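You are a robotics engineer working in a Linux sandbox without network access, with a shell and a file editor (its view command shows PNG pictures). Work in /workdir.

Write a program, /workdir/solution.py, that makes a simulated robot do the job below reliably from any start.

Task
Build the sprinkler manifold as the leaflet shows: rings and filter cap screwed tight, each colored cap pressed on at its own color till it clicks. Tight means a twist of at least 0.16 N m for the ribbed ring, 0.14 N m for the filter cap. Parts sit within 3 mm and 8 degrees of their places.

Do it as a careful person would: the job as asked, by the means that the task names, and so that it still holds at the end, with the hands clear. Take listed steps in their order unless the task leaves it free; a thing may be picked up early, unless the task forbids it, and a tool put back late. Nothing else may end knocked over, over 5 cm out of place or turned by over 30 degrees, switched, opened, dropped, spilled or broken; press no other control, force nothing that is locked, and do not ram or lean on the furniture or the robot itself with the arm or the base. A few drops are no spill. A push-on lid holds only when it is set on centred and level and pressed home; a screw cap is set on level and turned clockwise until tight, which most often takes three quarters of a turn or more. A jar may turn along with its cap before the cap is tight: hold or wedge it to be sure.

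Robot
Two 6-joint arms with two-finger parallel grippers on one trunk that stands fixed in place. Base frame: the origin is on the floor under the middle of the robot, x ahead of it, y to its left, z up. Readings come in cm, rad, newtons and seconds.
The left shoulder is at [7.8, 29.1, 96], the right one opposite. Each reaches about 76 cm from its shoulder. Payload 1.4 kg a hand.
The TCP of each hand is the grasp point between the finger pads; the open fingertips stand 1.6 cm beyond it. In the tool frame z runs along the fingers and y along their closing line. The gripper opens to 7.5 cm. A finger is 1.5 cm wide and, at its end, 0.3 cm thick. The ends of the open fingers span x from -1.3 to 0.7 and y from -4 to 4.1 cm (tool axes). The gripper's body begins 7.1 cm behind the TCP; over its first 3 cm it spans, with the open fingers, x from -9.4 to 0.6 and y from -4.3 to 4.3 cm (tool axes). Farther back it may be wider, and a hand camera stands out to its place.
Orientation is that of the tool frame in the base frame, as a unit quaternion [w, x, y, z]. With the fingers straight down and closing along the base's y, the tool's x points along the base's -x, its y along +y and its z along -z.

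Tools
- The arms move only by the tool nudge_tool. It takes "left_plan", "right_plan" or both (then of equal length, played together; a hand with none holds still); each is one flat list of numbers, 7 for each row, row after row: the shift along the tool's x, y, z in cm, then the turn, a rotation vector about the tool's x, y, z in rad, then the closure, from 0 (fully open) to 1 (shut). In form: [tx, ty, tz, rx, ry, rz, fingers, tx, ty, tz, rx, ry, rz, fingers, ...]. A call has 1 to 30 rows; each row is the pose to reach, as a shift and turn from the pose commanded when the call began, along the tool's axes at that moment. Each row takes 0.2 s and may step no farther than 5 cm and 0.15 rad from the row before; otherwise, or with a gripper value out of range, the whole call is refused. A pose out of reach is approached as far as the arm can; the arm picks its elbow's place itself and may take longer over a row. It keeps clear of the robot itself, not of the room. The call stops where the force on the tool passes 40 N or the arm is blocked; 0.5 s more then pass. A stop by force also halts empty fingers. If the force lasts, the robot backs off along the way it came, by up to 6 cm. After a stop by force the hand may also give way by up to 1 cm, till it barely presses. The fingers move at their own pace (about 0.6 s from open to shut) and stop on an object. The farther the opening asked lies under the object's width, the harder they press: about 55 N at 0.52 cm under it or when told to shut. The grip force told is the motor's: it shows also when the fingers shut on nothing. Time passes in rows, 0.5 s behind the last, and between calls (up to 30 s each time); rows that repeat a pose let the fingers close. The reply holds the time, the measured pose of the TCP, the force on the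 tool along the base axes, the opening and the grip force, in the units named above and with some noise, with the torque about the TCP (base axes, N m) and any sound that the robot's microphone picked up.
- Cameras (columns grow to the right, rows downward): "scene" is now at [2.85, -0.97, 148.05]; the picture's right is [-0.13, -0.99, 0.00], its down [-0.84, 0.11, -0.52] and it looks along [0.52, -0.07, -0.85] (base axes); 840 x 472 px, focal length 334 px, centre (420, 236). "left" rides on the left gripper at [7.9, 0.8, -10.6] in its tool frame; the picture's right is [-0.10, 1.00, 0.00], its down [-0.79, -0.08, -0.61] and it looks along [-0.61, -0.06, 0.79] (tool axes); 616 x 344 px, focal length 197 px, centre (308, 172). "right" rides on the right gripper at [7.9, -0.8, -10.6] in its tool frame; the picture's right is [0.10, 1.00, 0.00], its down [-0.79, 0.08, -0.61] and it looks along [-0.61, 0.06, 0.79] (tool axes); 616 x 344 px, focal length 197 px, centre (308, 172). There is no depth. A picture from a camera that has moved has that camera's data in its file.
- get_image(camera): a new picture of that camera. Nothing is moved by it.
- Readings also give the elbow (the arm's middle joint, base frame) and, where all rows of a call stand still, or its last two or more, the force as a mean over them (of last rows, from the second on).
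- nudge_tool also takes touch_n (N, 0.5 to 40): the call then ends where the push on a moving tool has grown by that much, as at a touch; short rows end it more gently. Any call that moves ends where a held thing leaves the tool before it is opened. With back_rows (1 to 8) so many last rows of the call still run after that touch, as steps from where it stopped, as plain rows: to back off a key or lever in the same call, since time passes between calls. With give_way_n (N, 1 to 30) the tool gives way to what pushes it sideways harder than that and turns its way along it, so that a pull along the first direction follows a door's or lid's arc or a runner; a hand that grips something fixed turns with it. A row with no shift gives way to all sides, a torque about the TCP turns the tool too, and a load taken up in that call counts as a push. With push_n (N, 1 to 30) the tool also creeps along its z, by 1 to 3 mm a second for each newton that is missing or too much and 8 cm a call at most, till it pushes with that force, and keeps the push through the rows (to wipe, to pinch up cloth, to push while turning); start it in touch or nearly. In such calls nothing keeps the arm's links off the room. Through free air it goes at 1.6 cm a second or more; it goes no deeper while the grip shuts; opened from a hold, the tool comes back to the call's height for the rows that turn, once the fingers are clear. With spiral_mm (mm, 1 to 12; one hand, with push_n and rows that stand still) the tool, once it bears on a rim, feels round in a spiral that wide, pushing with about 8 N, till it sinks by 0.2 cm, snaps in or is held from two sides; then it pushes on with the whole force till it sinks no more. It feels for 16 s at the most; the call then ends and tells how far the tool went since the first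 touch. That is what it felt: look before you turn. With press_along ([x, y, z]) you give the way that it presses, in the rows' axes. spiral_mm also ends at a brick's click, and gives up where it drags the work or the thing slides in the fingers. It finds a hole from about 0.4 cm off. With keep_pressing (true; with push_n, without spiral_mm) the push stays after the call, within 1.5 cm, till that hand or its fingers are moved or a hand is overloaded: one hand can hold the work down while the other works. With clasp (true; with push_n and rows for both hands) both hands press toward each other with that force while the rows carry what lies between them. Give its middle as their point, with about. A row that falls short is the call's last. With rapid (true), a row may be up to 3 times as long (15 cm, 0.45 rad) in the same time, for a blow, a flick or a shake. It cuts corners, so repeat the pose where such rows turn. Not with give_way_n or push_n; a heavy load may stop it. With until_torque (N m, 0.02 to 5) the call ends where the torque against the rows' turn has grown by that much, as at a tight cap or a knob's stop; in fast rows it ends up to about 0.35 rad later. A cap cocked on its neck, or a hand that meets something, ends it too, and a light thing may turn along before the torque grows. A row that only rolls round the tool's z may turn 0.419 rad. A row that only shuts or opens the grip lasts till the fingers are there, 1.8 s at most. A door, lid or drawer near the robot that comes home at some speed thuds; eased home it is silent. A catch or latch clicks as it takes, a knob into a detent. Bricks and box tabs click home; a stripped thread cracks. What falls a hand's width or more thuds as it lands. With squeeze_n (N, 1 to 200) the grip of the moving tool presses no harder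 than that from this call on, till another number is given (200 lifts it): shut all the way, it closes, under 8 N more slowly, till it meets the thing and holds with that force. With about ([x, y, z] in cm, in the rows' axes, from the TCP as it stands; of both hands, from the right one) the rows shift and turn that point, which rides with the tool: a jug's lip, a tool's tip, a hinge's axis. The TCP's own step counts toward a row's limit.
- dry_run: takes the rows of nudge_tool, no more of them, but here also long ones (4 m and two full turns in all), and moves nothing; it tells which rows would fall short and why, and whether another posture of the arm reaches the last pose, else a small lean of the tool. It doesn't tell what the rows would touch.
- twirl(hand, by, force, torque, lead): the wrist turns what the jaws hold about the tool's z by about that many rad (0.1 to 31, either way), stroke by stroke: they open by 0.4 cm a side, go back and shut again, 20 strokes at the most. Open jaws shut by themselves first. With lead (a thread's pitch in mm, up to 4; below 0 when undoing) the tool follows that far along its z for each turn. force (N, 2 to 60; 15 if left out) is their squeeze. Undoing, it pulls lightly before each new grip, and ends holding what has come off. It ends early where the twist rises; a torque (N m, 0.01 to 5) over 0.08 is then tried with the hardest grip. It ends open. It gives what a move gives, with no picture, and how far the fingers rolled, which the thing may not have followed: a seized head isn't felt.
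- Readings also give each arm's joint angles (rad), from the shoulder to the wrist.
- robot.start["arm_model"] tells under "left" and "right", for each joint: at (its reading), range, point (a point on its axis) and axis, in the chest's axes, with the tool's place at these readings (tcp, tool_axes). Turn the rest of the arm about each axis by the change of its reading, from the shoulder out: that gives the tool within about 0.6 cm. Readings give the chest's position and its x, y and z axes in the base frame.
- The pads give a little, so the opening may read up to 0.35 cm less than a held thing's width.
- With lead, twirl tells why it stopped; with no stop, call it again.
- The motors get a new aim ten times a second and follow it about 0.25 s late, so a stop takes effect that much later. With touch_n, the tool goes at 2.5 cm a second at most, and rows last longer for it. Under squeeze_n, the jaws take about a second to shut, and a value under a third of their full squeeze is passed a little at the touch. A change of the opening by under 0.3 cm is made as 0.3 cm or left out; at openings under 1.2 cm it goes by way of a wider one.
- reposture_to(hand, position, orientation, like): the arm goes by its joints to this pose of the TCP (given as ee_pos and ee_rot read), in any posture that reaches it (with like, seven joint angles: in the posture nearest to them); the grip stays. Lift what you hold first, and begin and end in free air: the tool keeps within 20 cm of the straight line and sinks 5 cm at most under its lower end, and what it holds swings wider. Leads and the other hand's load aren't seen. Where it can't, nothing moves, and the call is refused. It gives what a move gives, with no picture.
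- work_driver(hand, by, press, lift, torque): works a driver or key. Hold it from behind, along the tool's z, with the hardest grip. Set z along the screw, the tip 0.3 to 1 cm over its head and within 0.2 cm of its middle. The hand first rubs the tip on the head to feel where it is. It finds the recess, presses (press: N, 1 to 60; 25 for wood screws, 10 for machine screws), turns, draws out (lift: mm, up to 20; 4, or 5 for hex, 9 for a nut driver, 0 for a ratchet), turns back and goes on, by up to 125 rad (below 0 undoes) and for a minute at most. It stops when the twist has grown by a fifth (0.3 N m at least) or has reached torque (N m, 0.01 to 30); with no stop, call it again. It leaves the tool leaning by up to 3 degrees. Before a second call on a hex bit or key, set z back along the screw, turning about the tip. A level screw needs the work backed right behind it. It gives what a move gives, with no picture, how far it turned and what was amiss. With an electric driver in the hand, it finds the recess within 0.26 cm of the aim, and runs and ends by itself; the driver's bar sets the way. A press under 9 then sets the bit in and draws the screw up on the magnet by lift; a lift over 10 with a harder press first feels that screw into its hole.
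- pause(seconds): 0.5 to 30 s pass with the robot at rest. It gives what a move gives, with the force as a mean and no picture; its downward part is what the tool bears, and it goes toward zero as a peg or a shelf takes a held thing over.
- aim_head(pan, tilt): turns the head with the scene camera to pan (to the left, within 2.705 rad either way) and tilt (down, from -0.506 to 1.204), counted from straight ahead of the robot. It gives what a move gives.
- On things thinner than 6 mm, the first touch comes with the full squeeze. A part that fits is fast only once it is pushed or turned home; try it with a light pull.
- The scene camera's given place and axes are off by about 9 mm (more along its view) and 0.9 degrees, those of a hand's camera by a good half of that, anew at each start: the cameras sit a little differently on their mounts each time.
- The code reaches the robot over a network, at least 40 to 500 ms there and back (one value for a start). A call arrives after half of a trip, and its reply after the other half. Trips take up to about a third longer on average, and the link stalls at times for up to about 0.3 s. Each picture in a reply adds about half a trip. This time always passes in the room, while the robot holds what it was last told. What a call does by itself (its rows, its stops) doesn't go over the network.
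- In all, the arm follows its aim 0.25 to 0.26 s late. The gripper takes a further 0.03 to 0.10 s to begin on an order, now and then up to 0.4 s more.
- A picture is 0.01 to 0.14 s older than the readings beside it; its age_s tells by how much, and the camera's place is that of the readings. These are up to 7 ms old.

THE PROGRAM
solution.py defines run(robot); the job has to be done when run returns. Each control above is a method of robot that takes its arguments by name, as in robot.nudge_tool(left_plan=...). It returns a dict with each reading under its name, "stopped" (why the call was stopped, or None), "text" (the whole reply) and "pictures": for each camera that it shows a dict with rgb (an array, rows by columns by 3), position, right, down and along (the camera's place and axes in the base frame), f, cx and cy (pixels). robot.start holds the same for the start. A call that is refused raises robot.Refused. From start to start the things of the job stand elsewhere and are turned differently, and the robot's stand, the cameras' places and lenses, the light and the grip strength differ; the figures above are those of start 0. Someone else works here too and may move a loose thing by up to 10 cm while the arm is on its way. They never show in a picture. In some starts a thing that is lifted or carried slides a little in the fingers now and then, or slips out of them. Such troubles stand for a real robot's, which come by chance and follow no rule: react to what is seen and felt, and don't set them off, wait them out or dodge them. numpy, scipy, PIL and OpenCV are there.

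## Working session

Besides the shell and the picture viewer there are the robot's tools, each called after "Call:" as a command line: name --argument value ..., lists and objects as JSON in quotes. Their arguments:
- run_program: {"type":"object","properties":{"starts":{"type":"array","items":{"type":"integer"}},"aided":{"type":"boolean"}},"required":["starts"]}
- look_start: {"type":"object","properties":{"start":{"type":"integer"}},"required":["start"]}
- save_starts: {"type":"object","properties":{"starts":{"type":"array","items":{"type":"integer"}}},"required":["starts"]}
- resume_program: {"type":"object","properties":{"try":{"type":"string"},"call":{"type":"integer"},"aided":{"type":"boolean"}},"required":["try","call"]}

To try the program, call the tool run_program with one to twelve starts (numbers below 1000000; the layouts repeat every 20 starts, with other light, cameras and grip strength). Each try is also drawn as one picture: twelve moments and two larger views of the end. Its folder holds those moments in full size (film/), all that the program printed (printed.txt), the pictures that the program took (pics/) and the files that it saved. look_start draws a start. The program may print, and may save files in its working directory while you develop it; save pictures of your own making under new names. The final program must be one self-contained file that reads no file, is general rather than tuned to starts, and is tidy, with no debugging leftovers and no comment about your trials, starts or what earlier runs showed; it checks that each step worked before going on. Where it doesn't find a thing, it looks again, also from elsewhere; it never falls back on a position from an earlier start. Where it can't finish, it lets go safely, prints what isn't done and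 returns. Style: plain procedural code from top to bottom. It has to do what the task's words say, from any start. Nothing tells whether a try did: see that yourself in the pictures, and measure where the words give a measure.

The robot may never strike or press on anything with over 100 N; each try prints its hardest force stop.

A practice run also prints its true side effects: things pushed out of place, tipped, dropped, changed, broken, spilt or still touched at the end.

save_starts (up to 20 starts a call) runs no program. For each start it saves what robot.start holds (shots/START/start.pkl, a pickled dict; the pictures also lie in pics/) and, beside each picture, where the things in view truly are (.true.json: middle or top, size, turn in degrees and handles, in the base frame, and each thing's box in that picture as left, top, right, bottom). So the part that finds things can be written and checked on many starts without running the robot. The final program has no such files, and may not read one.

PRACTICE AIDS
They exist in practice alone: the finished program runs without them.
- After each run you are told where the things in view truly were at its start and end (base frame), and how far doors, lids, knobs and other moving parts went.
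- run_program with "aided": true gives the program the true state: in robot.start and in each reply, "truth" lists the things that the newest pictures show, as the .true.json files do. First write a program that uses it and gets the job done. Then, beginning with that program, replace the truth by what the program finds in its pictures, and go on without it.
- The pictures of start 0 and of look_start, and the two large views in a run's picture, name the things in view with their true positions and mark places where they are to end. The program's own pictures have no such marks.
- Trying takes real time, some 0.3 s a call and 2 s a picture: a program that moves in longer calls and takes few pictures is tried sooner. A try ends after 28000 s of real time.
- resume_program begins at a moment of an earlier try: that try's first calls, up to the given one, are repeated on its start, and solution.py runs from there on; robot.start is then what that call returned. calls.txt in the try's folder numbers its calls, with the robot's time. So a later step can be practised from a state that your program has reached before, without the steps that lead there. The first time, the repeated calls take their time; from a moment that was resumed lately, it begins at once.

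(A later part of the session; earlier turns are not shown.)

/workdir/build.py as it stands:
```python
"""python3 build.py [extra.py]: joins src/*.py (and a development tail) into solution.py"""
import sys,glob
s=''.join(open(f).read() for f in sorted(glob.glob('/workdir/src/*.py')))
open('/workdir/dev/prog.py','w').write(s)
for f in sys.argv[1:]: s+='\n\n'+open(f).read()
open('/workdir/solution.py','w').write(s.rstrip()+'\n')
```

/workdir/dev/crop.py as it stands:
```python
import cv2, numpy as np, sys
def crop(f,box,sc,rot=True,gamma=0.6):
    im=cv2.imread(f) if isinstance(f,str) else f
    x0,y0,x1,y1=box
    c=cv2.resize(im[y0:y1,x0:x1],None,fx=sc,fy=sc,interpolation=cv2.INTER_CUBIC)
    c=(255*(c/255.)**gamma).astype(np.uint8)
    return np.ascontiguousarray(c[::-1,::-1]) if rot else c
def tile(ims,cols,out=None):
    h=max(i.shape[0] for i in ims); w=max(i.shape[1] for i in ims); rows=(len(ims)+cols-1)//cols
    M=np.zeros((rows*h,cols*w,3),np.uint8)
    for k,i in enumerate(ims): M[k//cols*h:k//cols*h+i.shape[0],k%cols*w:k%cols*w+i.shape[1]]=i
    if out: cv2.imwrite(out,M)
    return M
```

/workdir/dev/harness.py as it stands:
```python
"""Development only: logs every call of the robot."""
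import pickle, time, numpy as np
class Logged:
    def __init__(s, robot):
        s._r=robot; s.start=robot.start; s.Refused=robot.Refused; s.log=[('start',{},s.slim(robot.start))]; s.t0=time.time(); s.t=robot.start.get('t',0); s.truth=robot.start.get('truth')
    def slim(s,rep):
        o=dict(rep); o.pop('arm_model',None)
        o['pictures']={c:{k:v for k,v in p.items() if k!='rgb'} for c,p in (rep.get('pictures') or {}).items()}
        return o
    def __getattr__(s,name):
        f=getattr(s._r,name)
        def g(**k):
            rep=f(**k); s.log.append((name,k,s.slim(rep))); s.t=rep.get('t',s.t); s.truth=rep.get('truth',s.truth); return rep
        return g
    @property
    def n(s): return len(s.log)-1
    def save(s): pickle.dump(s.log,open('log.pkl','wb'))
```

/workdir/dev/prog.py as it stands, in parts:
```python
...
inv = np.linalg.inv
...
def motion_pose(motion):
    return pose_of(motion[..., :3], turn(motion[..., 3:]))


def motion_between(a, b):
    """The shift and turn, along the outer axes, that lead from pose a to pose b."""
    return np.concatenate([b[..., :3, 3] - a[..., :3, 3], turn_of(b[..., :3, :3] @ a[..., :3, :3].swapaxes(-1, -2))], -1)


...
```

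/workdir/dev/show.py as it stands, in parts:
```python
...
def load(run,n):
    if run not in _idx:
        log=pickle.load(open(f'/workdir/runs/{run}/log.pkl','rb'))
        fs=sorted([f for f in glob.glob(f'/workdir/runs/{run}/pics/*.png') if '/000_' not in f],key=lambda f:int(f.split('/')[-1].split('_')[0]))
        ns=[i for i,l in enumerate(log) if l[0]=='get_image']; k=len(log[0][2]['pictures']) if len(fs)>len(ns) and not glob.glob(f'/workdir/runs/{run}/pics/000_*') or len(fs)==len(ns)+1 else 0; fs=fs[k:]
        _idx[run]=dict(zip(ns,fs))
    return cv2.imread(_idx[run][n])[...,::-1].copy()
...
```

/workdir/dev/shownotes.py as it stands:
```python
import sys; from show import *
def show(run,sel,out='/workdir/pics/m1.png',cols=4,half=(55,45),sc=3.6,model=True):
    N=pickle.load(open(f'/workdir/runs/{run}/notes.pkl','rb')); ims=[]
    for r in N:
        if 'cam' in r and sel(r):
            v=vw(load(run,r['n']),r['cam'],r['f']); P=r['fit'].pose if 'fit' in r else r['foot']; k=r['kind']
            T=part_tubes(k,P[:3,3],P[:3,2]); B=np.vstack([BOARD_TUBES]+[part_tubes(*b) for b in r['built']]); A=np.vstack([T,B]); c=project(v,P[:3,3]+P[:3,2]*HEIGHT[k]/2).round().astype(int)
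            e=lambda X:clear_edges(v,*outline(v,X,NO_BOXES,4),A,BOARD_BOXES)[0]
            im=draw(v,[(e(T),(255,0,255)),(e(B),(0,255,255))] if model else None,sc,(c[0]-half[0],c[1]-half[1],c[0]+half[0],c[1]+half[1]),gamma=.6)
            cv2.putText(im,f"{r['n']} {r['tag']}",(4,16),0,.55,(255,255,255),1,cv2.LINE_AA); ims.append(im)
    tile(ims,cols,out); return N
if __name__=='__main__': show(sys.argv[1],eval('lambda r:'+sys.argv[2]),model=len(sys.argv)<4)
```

View /workdir/pics/m1.png

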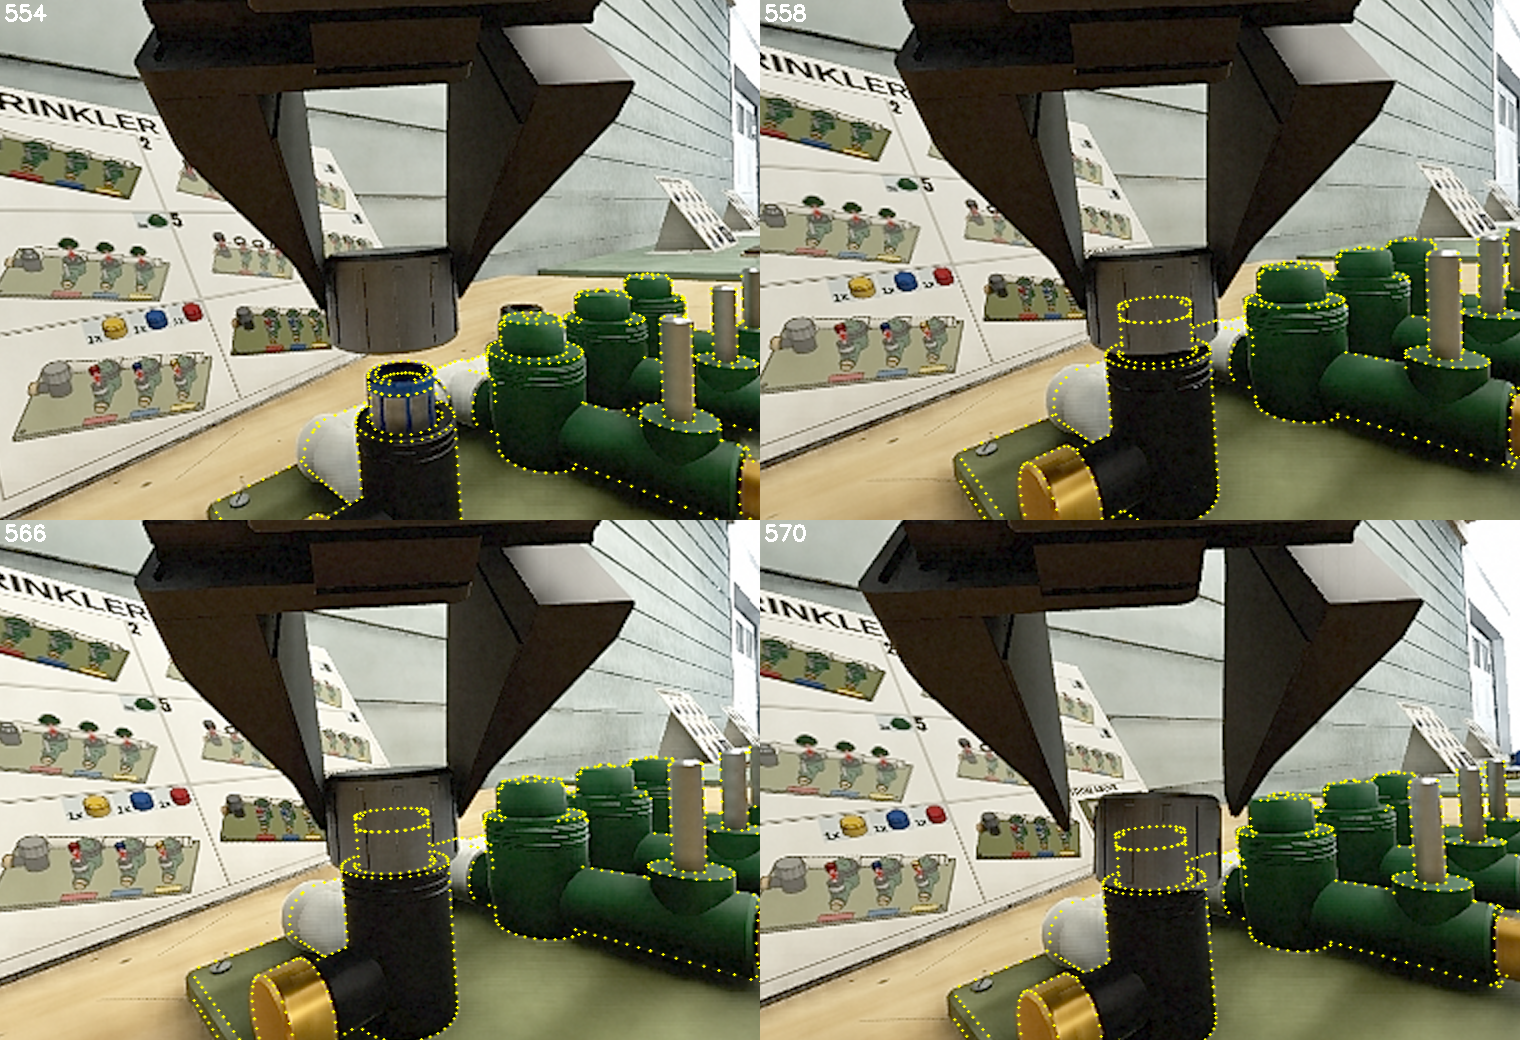

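```bash
cd /workdir && cat dev/devrun.py | head -70; cat > exp/x1.py <<'EOF'
import pickle
def run(robot):
    np.set_printoptions(precision=2,suppress=True,linewidth=200)
    log=pickle.load(open('/workdir/runs/031_start18/log.pkl','rb')); plan=log[571][1]['left_plan']; rows=np.reshape(plan,(-1,7))
    print(robot.dry_run(left_plan=plan)['text'][-400:])
    P=motion_pose(rows[:,:6]); prev=np.eye(4)
    for i in range(11):
        m=motion_between(np.eye(4),inv(prev)@P[i]); prev=P[i]
        r=robot.nudge_tool(left_plan=np.tile(np.r_[m,rows[i,6]],2).tolist())
        print(i+1,r['left_ee_pos'],r['left_joint angles'],r['left_ft_force'],r['left_moment'],r['stopped'],r['text'].partition('heard')[2][:30])
        if i in (3,6,8,9,10): robot.get_image(camera='left')
        if r['stopped']: break
EOF
python3 build.py exp/x1.py
```

```text
"""Development only: notes, checkpoints."""
import sys,pickle,time,os,numpy as np
from harness import Logged
np.set_printoptions(precision=2,suppress=True,linewidth=200)
class Dev:
    def __init__(s,robot,G):
        s.robot=Logged(robot); s.G=G; s.notes=[]; s.base=0; s.cpu0=time.process_time()
    def start(s,ck=None):
        G=s.G
        if ck:
            job,s.base=pickle.load(open(f'/workdir/runs/{ck}.pkl','rb')); job.robot=s.robot
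        else: job=G['begin'](s.robot)
        job.note=s.note; job.say=s.say; job.event=s.event; s.job=job
        for st in getattr(job,'steps',[]): st.fit=G[st.fit]
        return job
    def event(s,rep,short):
        h=' '.join(l for l in rep['text'].split('head pan')[-1].split('\n')[1:] if not l.startswith('stops so far'))[:200]
        if short or h or (rep['stopped'] and 'torque grew' not in rep['stopped']): s.say('!!',short and 'short',rep['stopped'],repr(h))
    def say(s,*a): 
        with open('notes.txt','a') as f: print(s.base+s.robot.n,*a,file=f)
    def note(s,tag,arm,view=None,kind=None,fit=None,at=None):
        G=s.G; d=dict(tag=tag,n=s.robot.n,arm=arm.name,tool=G['here'](arm),opening=arm.opening,mount=arm.mount,kind=kind,force=arm.force,built=[(b.kind,b.at) for b in s.job.built]); o=[tag]
        if arm.held: d['foot']=G['held_foot'](arm); d['kind']=arm.held.kind
        if view is not None: d.update(cam=G['pose_of'](view.C,view.R),f=view.f,n=max(i for i,l in enumerate(s.robot.log) if l[0]=='get_image'))
        if fit is not None: d['fit']=fit; o+=[kind,fit.pose[:3,3],'d',fit.motion[:3],np.degrees(fit.motion[3:]).round(1),fit.count,round(fit.share,2)]
        elif arm.held: o+=[d['foot'][:3,3]-(0 if at is None else at*[1,1,0]),'F',arm.force.round(0),'tilt',round(float(np.arccos(min(1,-d['tool'][2,2]))),2)]
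        T=s.robot.truth; T=T['things'] if isinstance(T,dict) else T
        if T and view is not None and d['kind']:
            p=fit.pose if fit is not None else d['foot']; c=[(G['placed'](s.job.room,np.array(t['centre'])),t) for t in T if d['kind'].split()[0] in t['name'].split() and (d['kind']=='filter cap')==(t['name']=='filter cap')]
            if c:
                q,t=min(c,key=lambda x:np.linalg.norm(x[0][:2]-p[:2,3])); d['truth']=t; o+=['T',t['centre'][:2],round(t['foot_top_z'][0]-74,1),t['tilt']]
        s.notes.append(d); s.say(*o)
    def check(s,name):
        job=s.job; r,n=job.robot,job.note; job.robot=job.note=job.say=job.event=None
        for st in getattr(job,'steps',[]): st.fit=st.fit.__name__
        pickle.dump((job,s.base+s.robot.n),open(f'ck_{name}.pkl','wb')); job.robot,job.note,job.say=r,n,s.say; s.say('== checkpoint',name,'t',s.robot.t); s.save(); job.event=s.event
        for st in getattr(job,'steps',[]): st.fit=s.G[st.fit]
    def save(s): s.robot.save(); pickle.dump(s.notes,open('notes.pkl','wb'))
    def end(s): s.save(); print('wall',round(time.time()-s.robot.t0),'cpu',round(time.process_time()-s.cpu0),'t',s.robot.t)
```

Call:
resume_program --try "031_start18" --call 570

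```text
start 18: the program ran to its end; ended at 860 s after 17 calls; force stops 0; side effects: none; picture: runs/032_start18/film.png
truly, at the start (base frame, cm): valve diaphragm middle [31.9, 6.4, 74.8], turned -83.0 degrees; valve spring middle [59.6, 0.2, 74.8], turned 98.0 degrees; valve bonnet middle [49.8, 18.7, 75.3], turned 76.0 degrees; solenoid coil middle [68.6, -37.4, 75.5], turned 73.0 degrees; valve diaphragm middle [56.9, 16.0, 74.8], turned -93.0 degrees; valve spring middle [36.3, -0.9, 74.8], turned 46.0 degrees; valve bonnet middle [46.7, 9.9, 75.3], turned 175.0 degrees; solenoid coil middle [37.1, -22.9, 75.5], turned 53.0 degrees; valve diaphragm middle [37.8, 14.6, 74.8], turned -133.0 degrees; valve spring middle [36.0, -5.8, 74.8], turned 180.0 degrees; valve bonnet middle [41.7, 21.5, 75.3], turned 104.0 degrees; solenoid coil middle [32.7, -47.5, 75.5], turned 137.0 degrees; filter screen middle [56.1, 24.0, 76.8], turned -91.0 degrees; ribbed ring middle [42.1, -49.7, 74.7], turned -106.0 degrees; red zone cap middle [38.9, -32.8, 74.7], turned -103.0 degrees; ribbed ring middle [57.2, -46.9, 74.7], turned -105.0 degrees
truly, at the end (base frame, cm): valve bonnet middle [54.1, -32.4, 80.9], turned 8.0 degrees; solenoid coil middle [68.6, -37.4, 75.5], turned 73.0 degrees; valve bonnet middle [54.1, -15.0, 80.9], turned 149.0 degrees; solenoid coil middle [37.1, -22.9, 75.5], turned 53.0 degrees; valve bonnet middle [54.1, -23.7, 80.9], turned 55.0 degrees; solenoid coil middle [32.7, -47.5, 75.5], turned 137.0 degrees; ribbed ring middle [42.1, -49.7, 74.7], turned -106.0 degrees; red zone cap middle [38.9, -32.8, 74.7], turned -103.0 degrees; ribbed ring middle [57.2, -46.9, 74.7], turned -105.0 degrees; blue zone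 cap middle [32.8, -41.2, 74.7], turned 99.0 degrees; ribbed ring middle [73.5, -46.3, 74.7], turned -28.0 degrees; yellow zone cap middle [33.4, -34.3, 74.7], turned -166.0 degrees; filter cap middle [54.0, -5.9, 80.7], turned 55.0 degrees; manifold leaflet middle [84.2, -11.0, 87.3], turned -76.0 degrees
every row is in reach
1 [53.29, -5.71, 82.69] [0.667, 0.836, 0.0, 1.48, -0.047, 1.663, 0.072] [4.0, -2.0, 0.0] [0.05, 0.1, -0.02] None 
2 [53.33, -5.86, 82.72] [0.691, 0.845, 0.0, 1.466, -0.038, 1.766, 0.154] [-2.2, 1.8, 0.1] [0.0, -0.03, 0.0] None 
3 [53.26, -5.96, 82.83] [0.714, 0.857, 0.0, 1.433, 0.002, 1.861, 0.241] [-4.5, 4.4, 1.1] [-0.07, -0.04, -0.05] None 
4 [53.2, -5.99, 82.73] [0.735, 0.878, 0.0, 1.393, 0.051, 1.958, 0.325] [-3.4, 3.8, 1.7] [0.02, 0.05, -0.07] None 
5 [53.22, -6.0, 82.8] [0.752, 0.902, 0.0, 1.337, 0.117, 2.044, 0.415] [2.5, -2.4, 0.2] [0.05, 0.0, 0.01] None 
6 [51.2, -8.59, 84.08] [0.792, 0.89, 0.0, 1.278, 0.225, 2.004, 0.485] [0.8, -1.4, 0.5] [0.04, 0.01, -0.05] None 
7 [51.28, -8.65, 84.12] [0.81, 0.93, 0.0, 1.187, 0.326, 2.087, 0.583] [3.4, -5.0, 1.3] [0.06, 0.07, -0.02] None 
8 [51.29, -8.76, 84.19] [0.822, 0.988, 0.0, 1.059, 0.466, 2.157, 0.689] [-2.2, 3.2, 0.9] [-0.03, -0.01, -0.05] None 
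9 [51.2, -8.88, 84.24] [0.838, 1.04, 0.0, 0.949, 0.583, 2.217, 0.785] [-2.6, 2.3, -0.1] [-0.02, -0.01, -0.01] None 
10 [51.31, -9.02, 84.26] [0.841, 1.082, 0.0, 0.859, 0.663, 2.241, 0.841] [-2.4, 4.1, 0.5] [-0.04, 0.03, -0.03] None 
11 [51.2, -8.91, 84.27] [0.846, 1.121, 0.0, 0.782, 0.744, 2.271, 0.897] [-2.3, 4.5, 0.1] [-0.02, 0.01, -0.05] None
```

```bash
cd /workdir/runs/032_start18 && ls . pics | head -30; tail -18 calls.txt | tr '\n' ';'; cd /workdir/dev && python3 - <<'EOF'
from show import *
fs=sorted(glob.glob('/workdir/runs/032_start18/pics/*left.png'))
print(fs)
tile([cv2.resize(cv2.imread(f)[::-1,::-1][0:344,108:508],None,fx=1.3,fy=1.3) for f in fs[-6:]],3,'/workdir/pics/m1.png')
EOF
```

```text
.:
calls.txt
film
film.png
pics
printed.txt
solution.py

pics:
623_left.json
623_left.png
629_left.json
629_left.png
633_left.json
633_left.png
636_left.json
636_left.png
638_left.json
638_left.png
640_left.json
640_left.png
570 846.4 s get_image;571 846.6 s dry_run;572 847.7 s nudge_tool;573 848.7 s nudge_tool;574 849.8 s nudge_tool;575 850.8 s nudge_tool;576 850.9 s get_image;577 852.0 s nudge_tool;578 854.1 s nudge_tool;579 855.1 s nudge_tool;580 855.3 s get_image;581 856.4 s nudge_tool;582 857.4 s nudge_tool;583 857.6 s get_image;584 858.7 s nudge_tool;585 858.9 s get_image;586 860.0 s nudge_tool;587 860.1 s get_image;['/workdir/runs/032_start18/pics/623_left.png', '/workdir/runs/032_start18/pics/629_left.png', '/workdir/runs/032_start18/pics/633_left.png', '/workdir/runs/032_start18/pics/636_left.png', '/workdir/runs/032_start18/pics/638_left.png', '/workdir/runs/032_start18/pics/640_left.png']
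```

View /workdir/pics/m1.png

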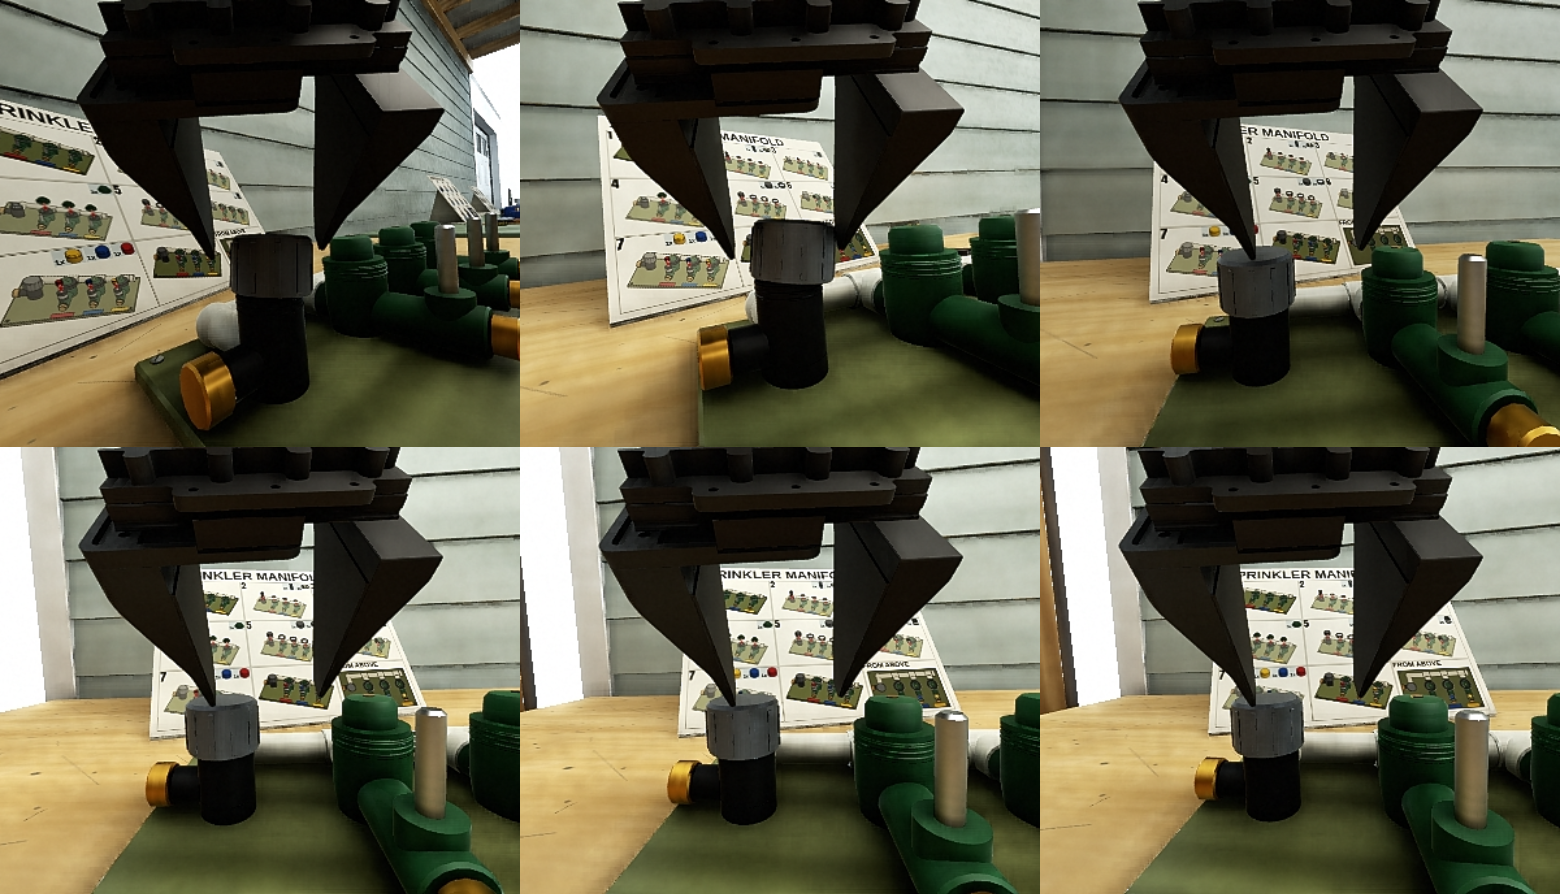

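```bash
cd /workdir && cat > exp/x1.py <<'EOF'
import pickle
def cap(r):
    T=r.get('truth') or []; T=T['things'] if isinstance(T,dict) else T
    return [(t['centre'],t['foot_top_z'][0],t['tilt'],t.get('turn_deg',t.get('yaw'))) if 0 else {k:v for k,v in t.items() if k not in('name','size','box','handles')} for t in T if 'filter' in t['name'] and 'cap' in t['name']]
def run(robot):
    np.set_printoptions(precision=2,suppress=True,linewidth=200)
    log=pickle.load(open('/workdir/runs/031_start18/log.pkl','rb')); plan=log[571][1]['left_plan']; rows=np.reshape(plan,(-1,7))
    P=motion_pose(rows[:,:6]); prev=np.eye(4)
    print(str(cap(robot.get_image(camera='left')))[:300])
    for i in range(8):
        m=motion_between(np.eye(4),inv(prev)@P[i]); prev=P[i]
        r=robot.nudge_tool(left_plan=np.tile(np.r_[m,rows[i,6]],2).tolist())
        print(i+1,r['t'],r['left_ee_pos'],r['left_ft_force'],r['text'].split('head pan')[-1].partition('\n')[2][:300],str(cap(robot.get_image(camera='left')))[:130])
        if r['stopped']: break
EOF
python3 build.py exp/x1.py
```

```text
(no output)
```

Call:
resume_program --try "031_start18" --call 570 --aided true

```text
start 18: the program ran to its end; ended at 857 s after 17 calls; force stops 0; side effects: none; picture: runs/033_start18/film.png
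truly, at the start (base frame, cm): valve diaphragm middle [31.9, 6.4, 74.8], turned -83.0 degrees; valve spring middle [59.6, 0.2, 74.8], turned 98.0 degrees; valve bonnet middle [49.8, 18.7, 75.3], turned 76.0 degrees; solenoid coil middle [68.6, -37.4, 75.5], turned 73.0 degrees; valve diaphragm middle [56.9, 16.0, 74.8], turned -93.0 degrees; valve spring middle [36.3, -0.9, 74.8], turned 46.0 degrees; valve bonnet middle [46.7, 9.9, 75.3], turned 175.0 degrees; solenoid coil middle [37.1, -22.9, 75.5], turned 53.0 degrees; valve diaphragm middle [37.8, 14.6, 74.8], turned -133.0 degrees; valve spring middle [36.0, -5.8, 74.8], turned 180.0 degrees; valve bonnet middle [41.7, 21.5, 75.3], turned 104.0 degrees; solenoid coil middle [32.7, -47.5, 75.5], turned 137.0 degrees; filter screen middle [56.1, 24.0, 76.8], turned -91.0 degrees; ribbed ring middle [42.1, -49.7, 74.7], turned -106.0 degrees; red zone cap middle [38.9, -32.8, 74.7], turned -103.0 degrees; ribbed ring middle [57.2, -46.9, 74.7], turned -105.0 degrees
truly, at the end (base frame, cm): valve bonnet middle [54.1, -32.4, 80.9], turned 8.0 degrees; solenoid coil middle [68.6, -37.4, 75.5], turned 73.0 degrees; valve bonnet middle [54.1, -15.0, 80.9], turned 149.0 degrees; solenoid coil middle [37.1, -22.9, 75.5], turned 53.0 degrees; valve bonnet middle [54.1, -23.7, 80.9], turned 55.0 degrees; solenoid coil middle [32.7, -47.5, 75.5], turned 137.0 degrees; ribbed ring middle [42.1, -49.7, 74.7], turned -106.0 degrees; red zone cap middle [38.9, -32.8, 74.7], turned -103.0 degrees; ribbed ring middle [57.2, -46.9, 74.7], turned -105.0 degrees; blue zone cap middle [32.8, -41.2, 74.7], turned 99.0 degrees; ribbed ring middle [73.5, -46.3, 74.7], turned -28.0 degrees; yellow zone cap middle [33.4, -34.3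, 74.7], turned -166.0 degrees; filter cap middle [54.0, -6.0, 81.4], turned 103.0 degrees; manifold leaflet middle [84.2, -11.0, 87.3], turned -76.0 degrees
[{'centre': [54.1, -6.5, 81.5], 'yaw': 53.0, 'tilt': 8, 'foot_top_z': [79.6, 83.5]}]
1 847.7 [53.26, -5.66, 82.63] [-1.8, 1.5, 0.1]  [{'centre': [54.1, -6.5, 81.5], 'yaw': 53.0, 'tilt': 8, 'foot_top_z': [79.6, 83.5]}]
2 849.0 [53.28, -5.81, 82.69] [1.7, -1.5, 0.8]  [{'centre': [54.1, -6.5, 81.5], 'yaw': 53.0, 'tilt': 8, 'foot_top_z': [79.6, 83.5]}]
3 850.2 [53.28, -5.95, 82.87] [-3.1, 2.8, 0.3]  [{'centre': [54.1, -6.5, 81.5], 'yaw': 53.0, 'tilt': 8, 'foot_top_z': [79.6, 83.5]}]
4 851.4 [53.29, -5.92, 82.81] [-2.7, 3.3, 0.0]  [{'centre': [54.1, -6.5, 81.5], 'yaw': 53.0, 'tilt': 8, 'foot_top_z': [79.6, 83.5]}]
5 852.7 [53.25, -6.0, 82.73] [-1.8, 2.8, 1.0]  [{'centre': [54.1, -6.5, 81.5], 'yaw': 53.0, 'tilt': 8, 'foot_top_z': [79.6, 83.5]}]
6 853.9 [53.15, -6.08, 82.88] [-2.9, 2.6, 0.6]  [{'centre': [54.0, -6.0, 81.4], 'yaw': 103.0, 'tilt': 0, 'foot_top_z': [79.9, 82.9]}]
7 855.2 [53.23, -6.17, 82.85] [-3.6, 2.6, 1.0]  [{'centre': [54.0, -6.0, 81.4], 'yaw': 103.0, 'tilt': 0, 'foot_top_z': [79.9, 82.9]}]
8 856.4 [53.3, -6.25, 82.91] [-3.0, 2.9, 0.1]  [{'centre': [54.0, -6.0, 81.4], 'yaw': 103.0, 'tilt': 0, 'foot_top_z': [79.9, 82.9]}]
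```

```bash
cd /workdir/runs && python3 - <<'EOF'
import glob,re
for f in sorted(glob.glob('029_start*/notes.txt')+glob.glob('031_start*/notes.txt')+glob.glob('027_start*/notes.txt')):
    o=None
    for l in open(f):
        w=l.split()
        if len(w)<3: continue
        if w[1]=='take': o=dict(k=w[2][:4],h=[],l=[],s='',t='')
        elif w[1]=='held' and o: o['h'].append(re.sub(r'\s+',' ',l.split(' d ')[1].split(' T ')[0]).rsplit(']',1)[0]+']'); o['T']=l.split()[-1] if ' T ' in l else '?'
        elif w[1]=='landed': o['l'].append(re.sub(r'\s+',' ',l.split('landed')[1].split('F')[0])+'tilt '+l.split('tilt')[1].split()[0]+(' T'+l.split(']')[-1].strip() if ' T ' in l else ''))
        elif w[1]=='stroke': o['t']=w[2]
        elif w[1]=='placed' and o and o['l']: print(f[:11],o['k'],o['h'][-1],'|',*o['l'],'total',o['t']); o=None
EOF
```

```text
027_start1/ filt [-0.03 -0.03 -0.02] [ 0.4 0.2 -0. ] |  [-0.02 -0.03 6.03] tilt 0.93 T5.8 3 total 13.7
027_start1/ ring [-0.04 -0.01 0.02] [-0.1 -0.2 -0. ] |  [0.02 0.01 6.02] tilt 0.23 T6.0 0 total 13.6
027_start1/ ring [-0.04 0.01 0.02] [-0.1 -0.1 -0. ] |  [-0.03 0.06 6.2 ] tilt 0.28 T6.2 1 total 13.6
027_start1/ ring [-0.01 0.02 -0. ] [-0.1 -0.2 0. ] |  [-0. -0. 6.42] tilt 0.33 T6.5 1 total 13.8
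027_start11 filt [ 0. 0. -0.02] [ 0.3 -0.5 0. ] |  [-0.01 -0.11 6.17] tilt 0.45 T2.2 0 total 13.6
027_start11 ring [-0.1 -0.02 0.02] [-0.1 1.2 0. ] |  [-0.09 -0.03 6.16] tilt 0.12 T5.6 0 total 13.6
027_start11 ring [-0.02 -0.01 0.01] [ 0. -0.2 0. ] |  [-0. 0.02 6.12] tilt 0.08 T5.6 0 total 13.2
027_start11 ring [-0.04 -0.01 0.02] [ 0.1 -0.1 -0. ] |  [-0.08 0.02 6.17] tilt 0.1 T5.6 0 total 13.2
027_start13 filt [ 0.03 0.01 -0.02] [ 0.3 -0.3 -0. ] |  [-0.04 0.09 6.29] tilt 0.45 T2.2 0 total 13.6
027_start13 ring [-0.04 -0.01 0.03] [-0.1 -0. 0. ] |  [-0.03 -0.04 6.12] tilt 0.25 T5.6 0 total 13.7
027_start13 ring [-0.05 -0.01 0.04] [-0. 0.1 -0. ] |  [-0.05 -0.06 6.6 ] tilt 0.2 T6.5 0 total 13.7
027_start13 ring [-0.07 -0. 0.04] [-0. 0.1 -0. ] |  [-0.03 0.01 6.08] tilt 0.35 T5.6 0 total 13.7
027_start5/ filt [-0.1 0.04 0.03] [-0. -0.6 0. ] |  [-0.03 0.02 5.88] tilt 0.49 T2.2 0 total 13.2
027_start5/ ring [ 0.04 0. -0.04] [ 0.2 -0.2 -0. ] |  [0.2 0.11 6.19] tilt 0.25 T5.9 3 total 14.1
027_start5/ ring [-0.06 -0.03 0.05] [0. 0. 0.] |  [-0.02 -0.01 6.11] tilt 0.19 T6.0 0 total 13.2
027_start5/ ring [-0.05 -0.02 0.03] [-0.1 -0.1 -0. ] |  [0.05 0.03 6.02] tilt 0.4 T6.0 0 total 13.5
027_start8/ filt [-0.15 0.06 0.09] [ 0.9 0.9 -0. ] |  [ 0.15 -0.06 6.25] tilt 0.48 T2.2 0 total 13.5
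027_start8/ ring [-0.04 -0.03 0.03] [ 0.4 0.1 -0. ] |  [ 0.12 -0.14 6.19] tilt 0.12 T6.1 2 total 14.0
027_start8/ ring [-0.03 -0.03 0.01] [ 0.2 -0.8 -0. ] |  [-0.06 -0.06 6.52] tilt 0.06 T5.6 0 total 4.8
027_start8/ ring [-0.03 -0. 0. ] [ 0.1 -0.3 0. ] |  [0.04 0.03 6.03] tilt 0.08 T6.0 0 total 13.2
029_start8/ filt [-0.16 0.06 0.06] [-0.3 -0.3 0. ] |  [ 0.16 -0.18 6.14] tilt 0.45 total 23.4
029_start8/ ring [ 0.07 0.01 -0.08] [ 0.2 -0.3 0. ] |  [0.05 0.17 6.07] tilt 0.12 T6.2 1 total 13.6
029_start8/ ring [-0.06 -0.03 0.04] [ 0.2 -0.3 0. ] |  [0.08 0. 6.24] tilt 0.07 T5.4 0 total 14.1
029_start8/ ring [-0.03 0.01 0.01] [ 0. -0.3 -0. ] |  [0.01 0.03 6.03] tilt 0.07 T6.0 0 total 13.8
031_start14 filt [-0.02 0.01 0.01] [0.3 0.4 0. ] |  [-0.05 0.07 6.08] tilt 0.2 total 13.7
031_start14 ring [ 0.01 -0. 0. ] [-0.1 0.2 0. ] |  [-0.04 -0.09 6.18] tilt 0.16 T0.0 0 total 13.8
031_start14 ring [0.01 0. 0.01] [ 0. 0.6 -0. ] |  [ 0. -0.05 6.18] tilt 0.05 T6.0 0 total 13.6
031_start14 ring [0.02 0.01 0.01] [-0.1 0.7 -0. ] |  [-0.04 0. 6.16] tilt 0.02 T6.0 0 total 13.3
031_start15 filt [-0.07 0. 0.04] [-0.1 0.6 -0. ] |  [0.02 0.02 6.24] tilt 0.12 total 13.4
031_start15 ring [-0. 0. 0.01] [-0. 0.1 -0. ] |  [-0.05 -0.02 6.11] tilt 0.01 T6.0 0 total 14.0
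031_start15 ring [-0.03 -0. 0.04] [ 0.1 0. -0. ] |  [-0.03 0. 6.11] tilt 0.07 T6.0 0 total 13.3
031_start15 ring [ 0.01 -0. 0.01] [-0. -0.3 0. ] |  [ 0.16 -0.04 6. ] tilt 0.48 T5.4 0 total 13.2
031_start16 filt [-0.02 -0.01 -0. ] [-0. -0.1 -0. ] |  [0.03 0.02 5.81] tilt 0.3 T5.9 0 total 13.2
031_start16 ring [-0.04 -0.03 0.01] [ 0.2 -0.3 -0. ] |  [-0.05 -0.01 6.04] tilt 0.23 T6.0 0 total 13.6
031_start16 ring [-0.07 -0.01 0.05] [-0. -0.2 0. ] |  [0.05 0. 6.07] tilt 0.18 T6.0 0 total 13.7
031_start16 ring [-0.19 0.07 0.09] [ 0.4 0.6 -0. ] |  [-0.05 0.02 6.14] tilt 0.7 T6.0 0 total 13.6
031_start19 filt [-0.02 0. -0.01] [-0. -0.3 0. ] |  [-0.01 -0. 5.95] tilt 0.51 T5.9 0 total 13.3
031_start19 ring [-0.03 -0.01 -0.05] [ 0. -0.1 -0. ] |  [0.05 0.05 6.05] tilt 0.29 T6.0 0 total 13.7
031_start19 ring [-0.03 -0.01 0.02] [ 0.1 -0.1 -0. ] |  [0. 0. 6.03] tilt 0.24 T6.0 0 total 13.7
031_start19 ring [ 0.07 0.02 -0.05] [-0.2 -0.4 -0. ] |  [0.25 0.01 6.16] tilt 0.38 T6.0 3 total 14.2
031_start2/ filt [ 0.05 -0.05 -0.04] [-0.1 -0.4 0. ] |  [ 0.11 -0.05 5.81] tilt 0.53 total 13.6
031_start2/ ring [-0.03 0.01 0.02] [ 0.1 -0.3 -0. ] |  [-0.1 -0.01 6.04] tilt 0.54 T6.0 0 total 13.9
031_start2/ ring [-0.02 0. 0.01] [-0.1 -0.1 -0. ] |  [-0.06 0.04 6.04] tilt 0.44 T6.0 0 total 13.0
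031_start2/ ring [ 0.01 0. -0.01] [-0.1 -0.2 -0. ] |  [-0.03 0.02 6.04] tilt 0.54 T5.4 0 total 13.7
031_start4/ filt [ 0.01 0.01 -0.05] [ 0.2 -0.6 0. ] |  [-0.11 0.07 6.12] tilt 0.25 total 13.8
031_start4/ ring [-0.09 -0.02 0.05] [ 0.2 -0.5 -0. ] |  [-0.03 0.04 6.41] tilt 0.16 T6.4 2  [0.08 0.02 5.85] tilt 0.16 T6.0 0 total 13.6
031_start4/ ring [-0.03 0.01 0.02] [ 0. -0.4 -0. ] |  [ 0.09 -0.02 6.32] tilt 0.32 T6.5 1  [ 0.31 -0. 5.78] tilt 0.32 T6.0 0 total 13.2
031_start4/ ring [-0.01 -0.01 0. ] [ 0.1 0.3 -0. ] |  [ 0.23 -0.07 6.18] tilt 0.62 T5.4 0 total 14.5
031_start7/ filt [ 0.01 -0. -0.01] [ 0. -0.1 0. ] |  [-0.04 -0.03 5.93] tilt 0.45 total 13.4
031_start7/ ring [-0.09 -0.03 0.06] [-0.1 0.1 0. ] |  [-0.01 0.01 6.06] tilt 0.35 T6.0 0 total 13.0
031_start7/ ring [-0.12 -0.03 0.1 ] [ 0.6 -3.3 0. ] |  [-0.01 -0.01 6.07] tilt 0.28 T6.0 0 total 13.8
031_start7/ ring [-0.35 -0.02 0.16] [ 0.1 -5.1 0. ] |  [-0.05 -0.01 6.23] tilt 0.65 T5.4 0 total 18.4
```

```bash
cd /workdir/dev && python3 shownotes.py 031_start18 "r['n'] in (541,549,552,554)" && mv ../pics/m1.png ../pics/m3.png && python3 shownotes.py 031_start7 "r['n'] in (765,770,695,828)" && python3 -c "
import cv2,numpy as np
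cv2.imwrite('/workdir/pics/m1.png',np.vstack([cv2.imread('/workdir/pics/m3.png'),cv2.imread('/workdir/pics/m1.png')]))"
```

```text
(no output)
```

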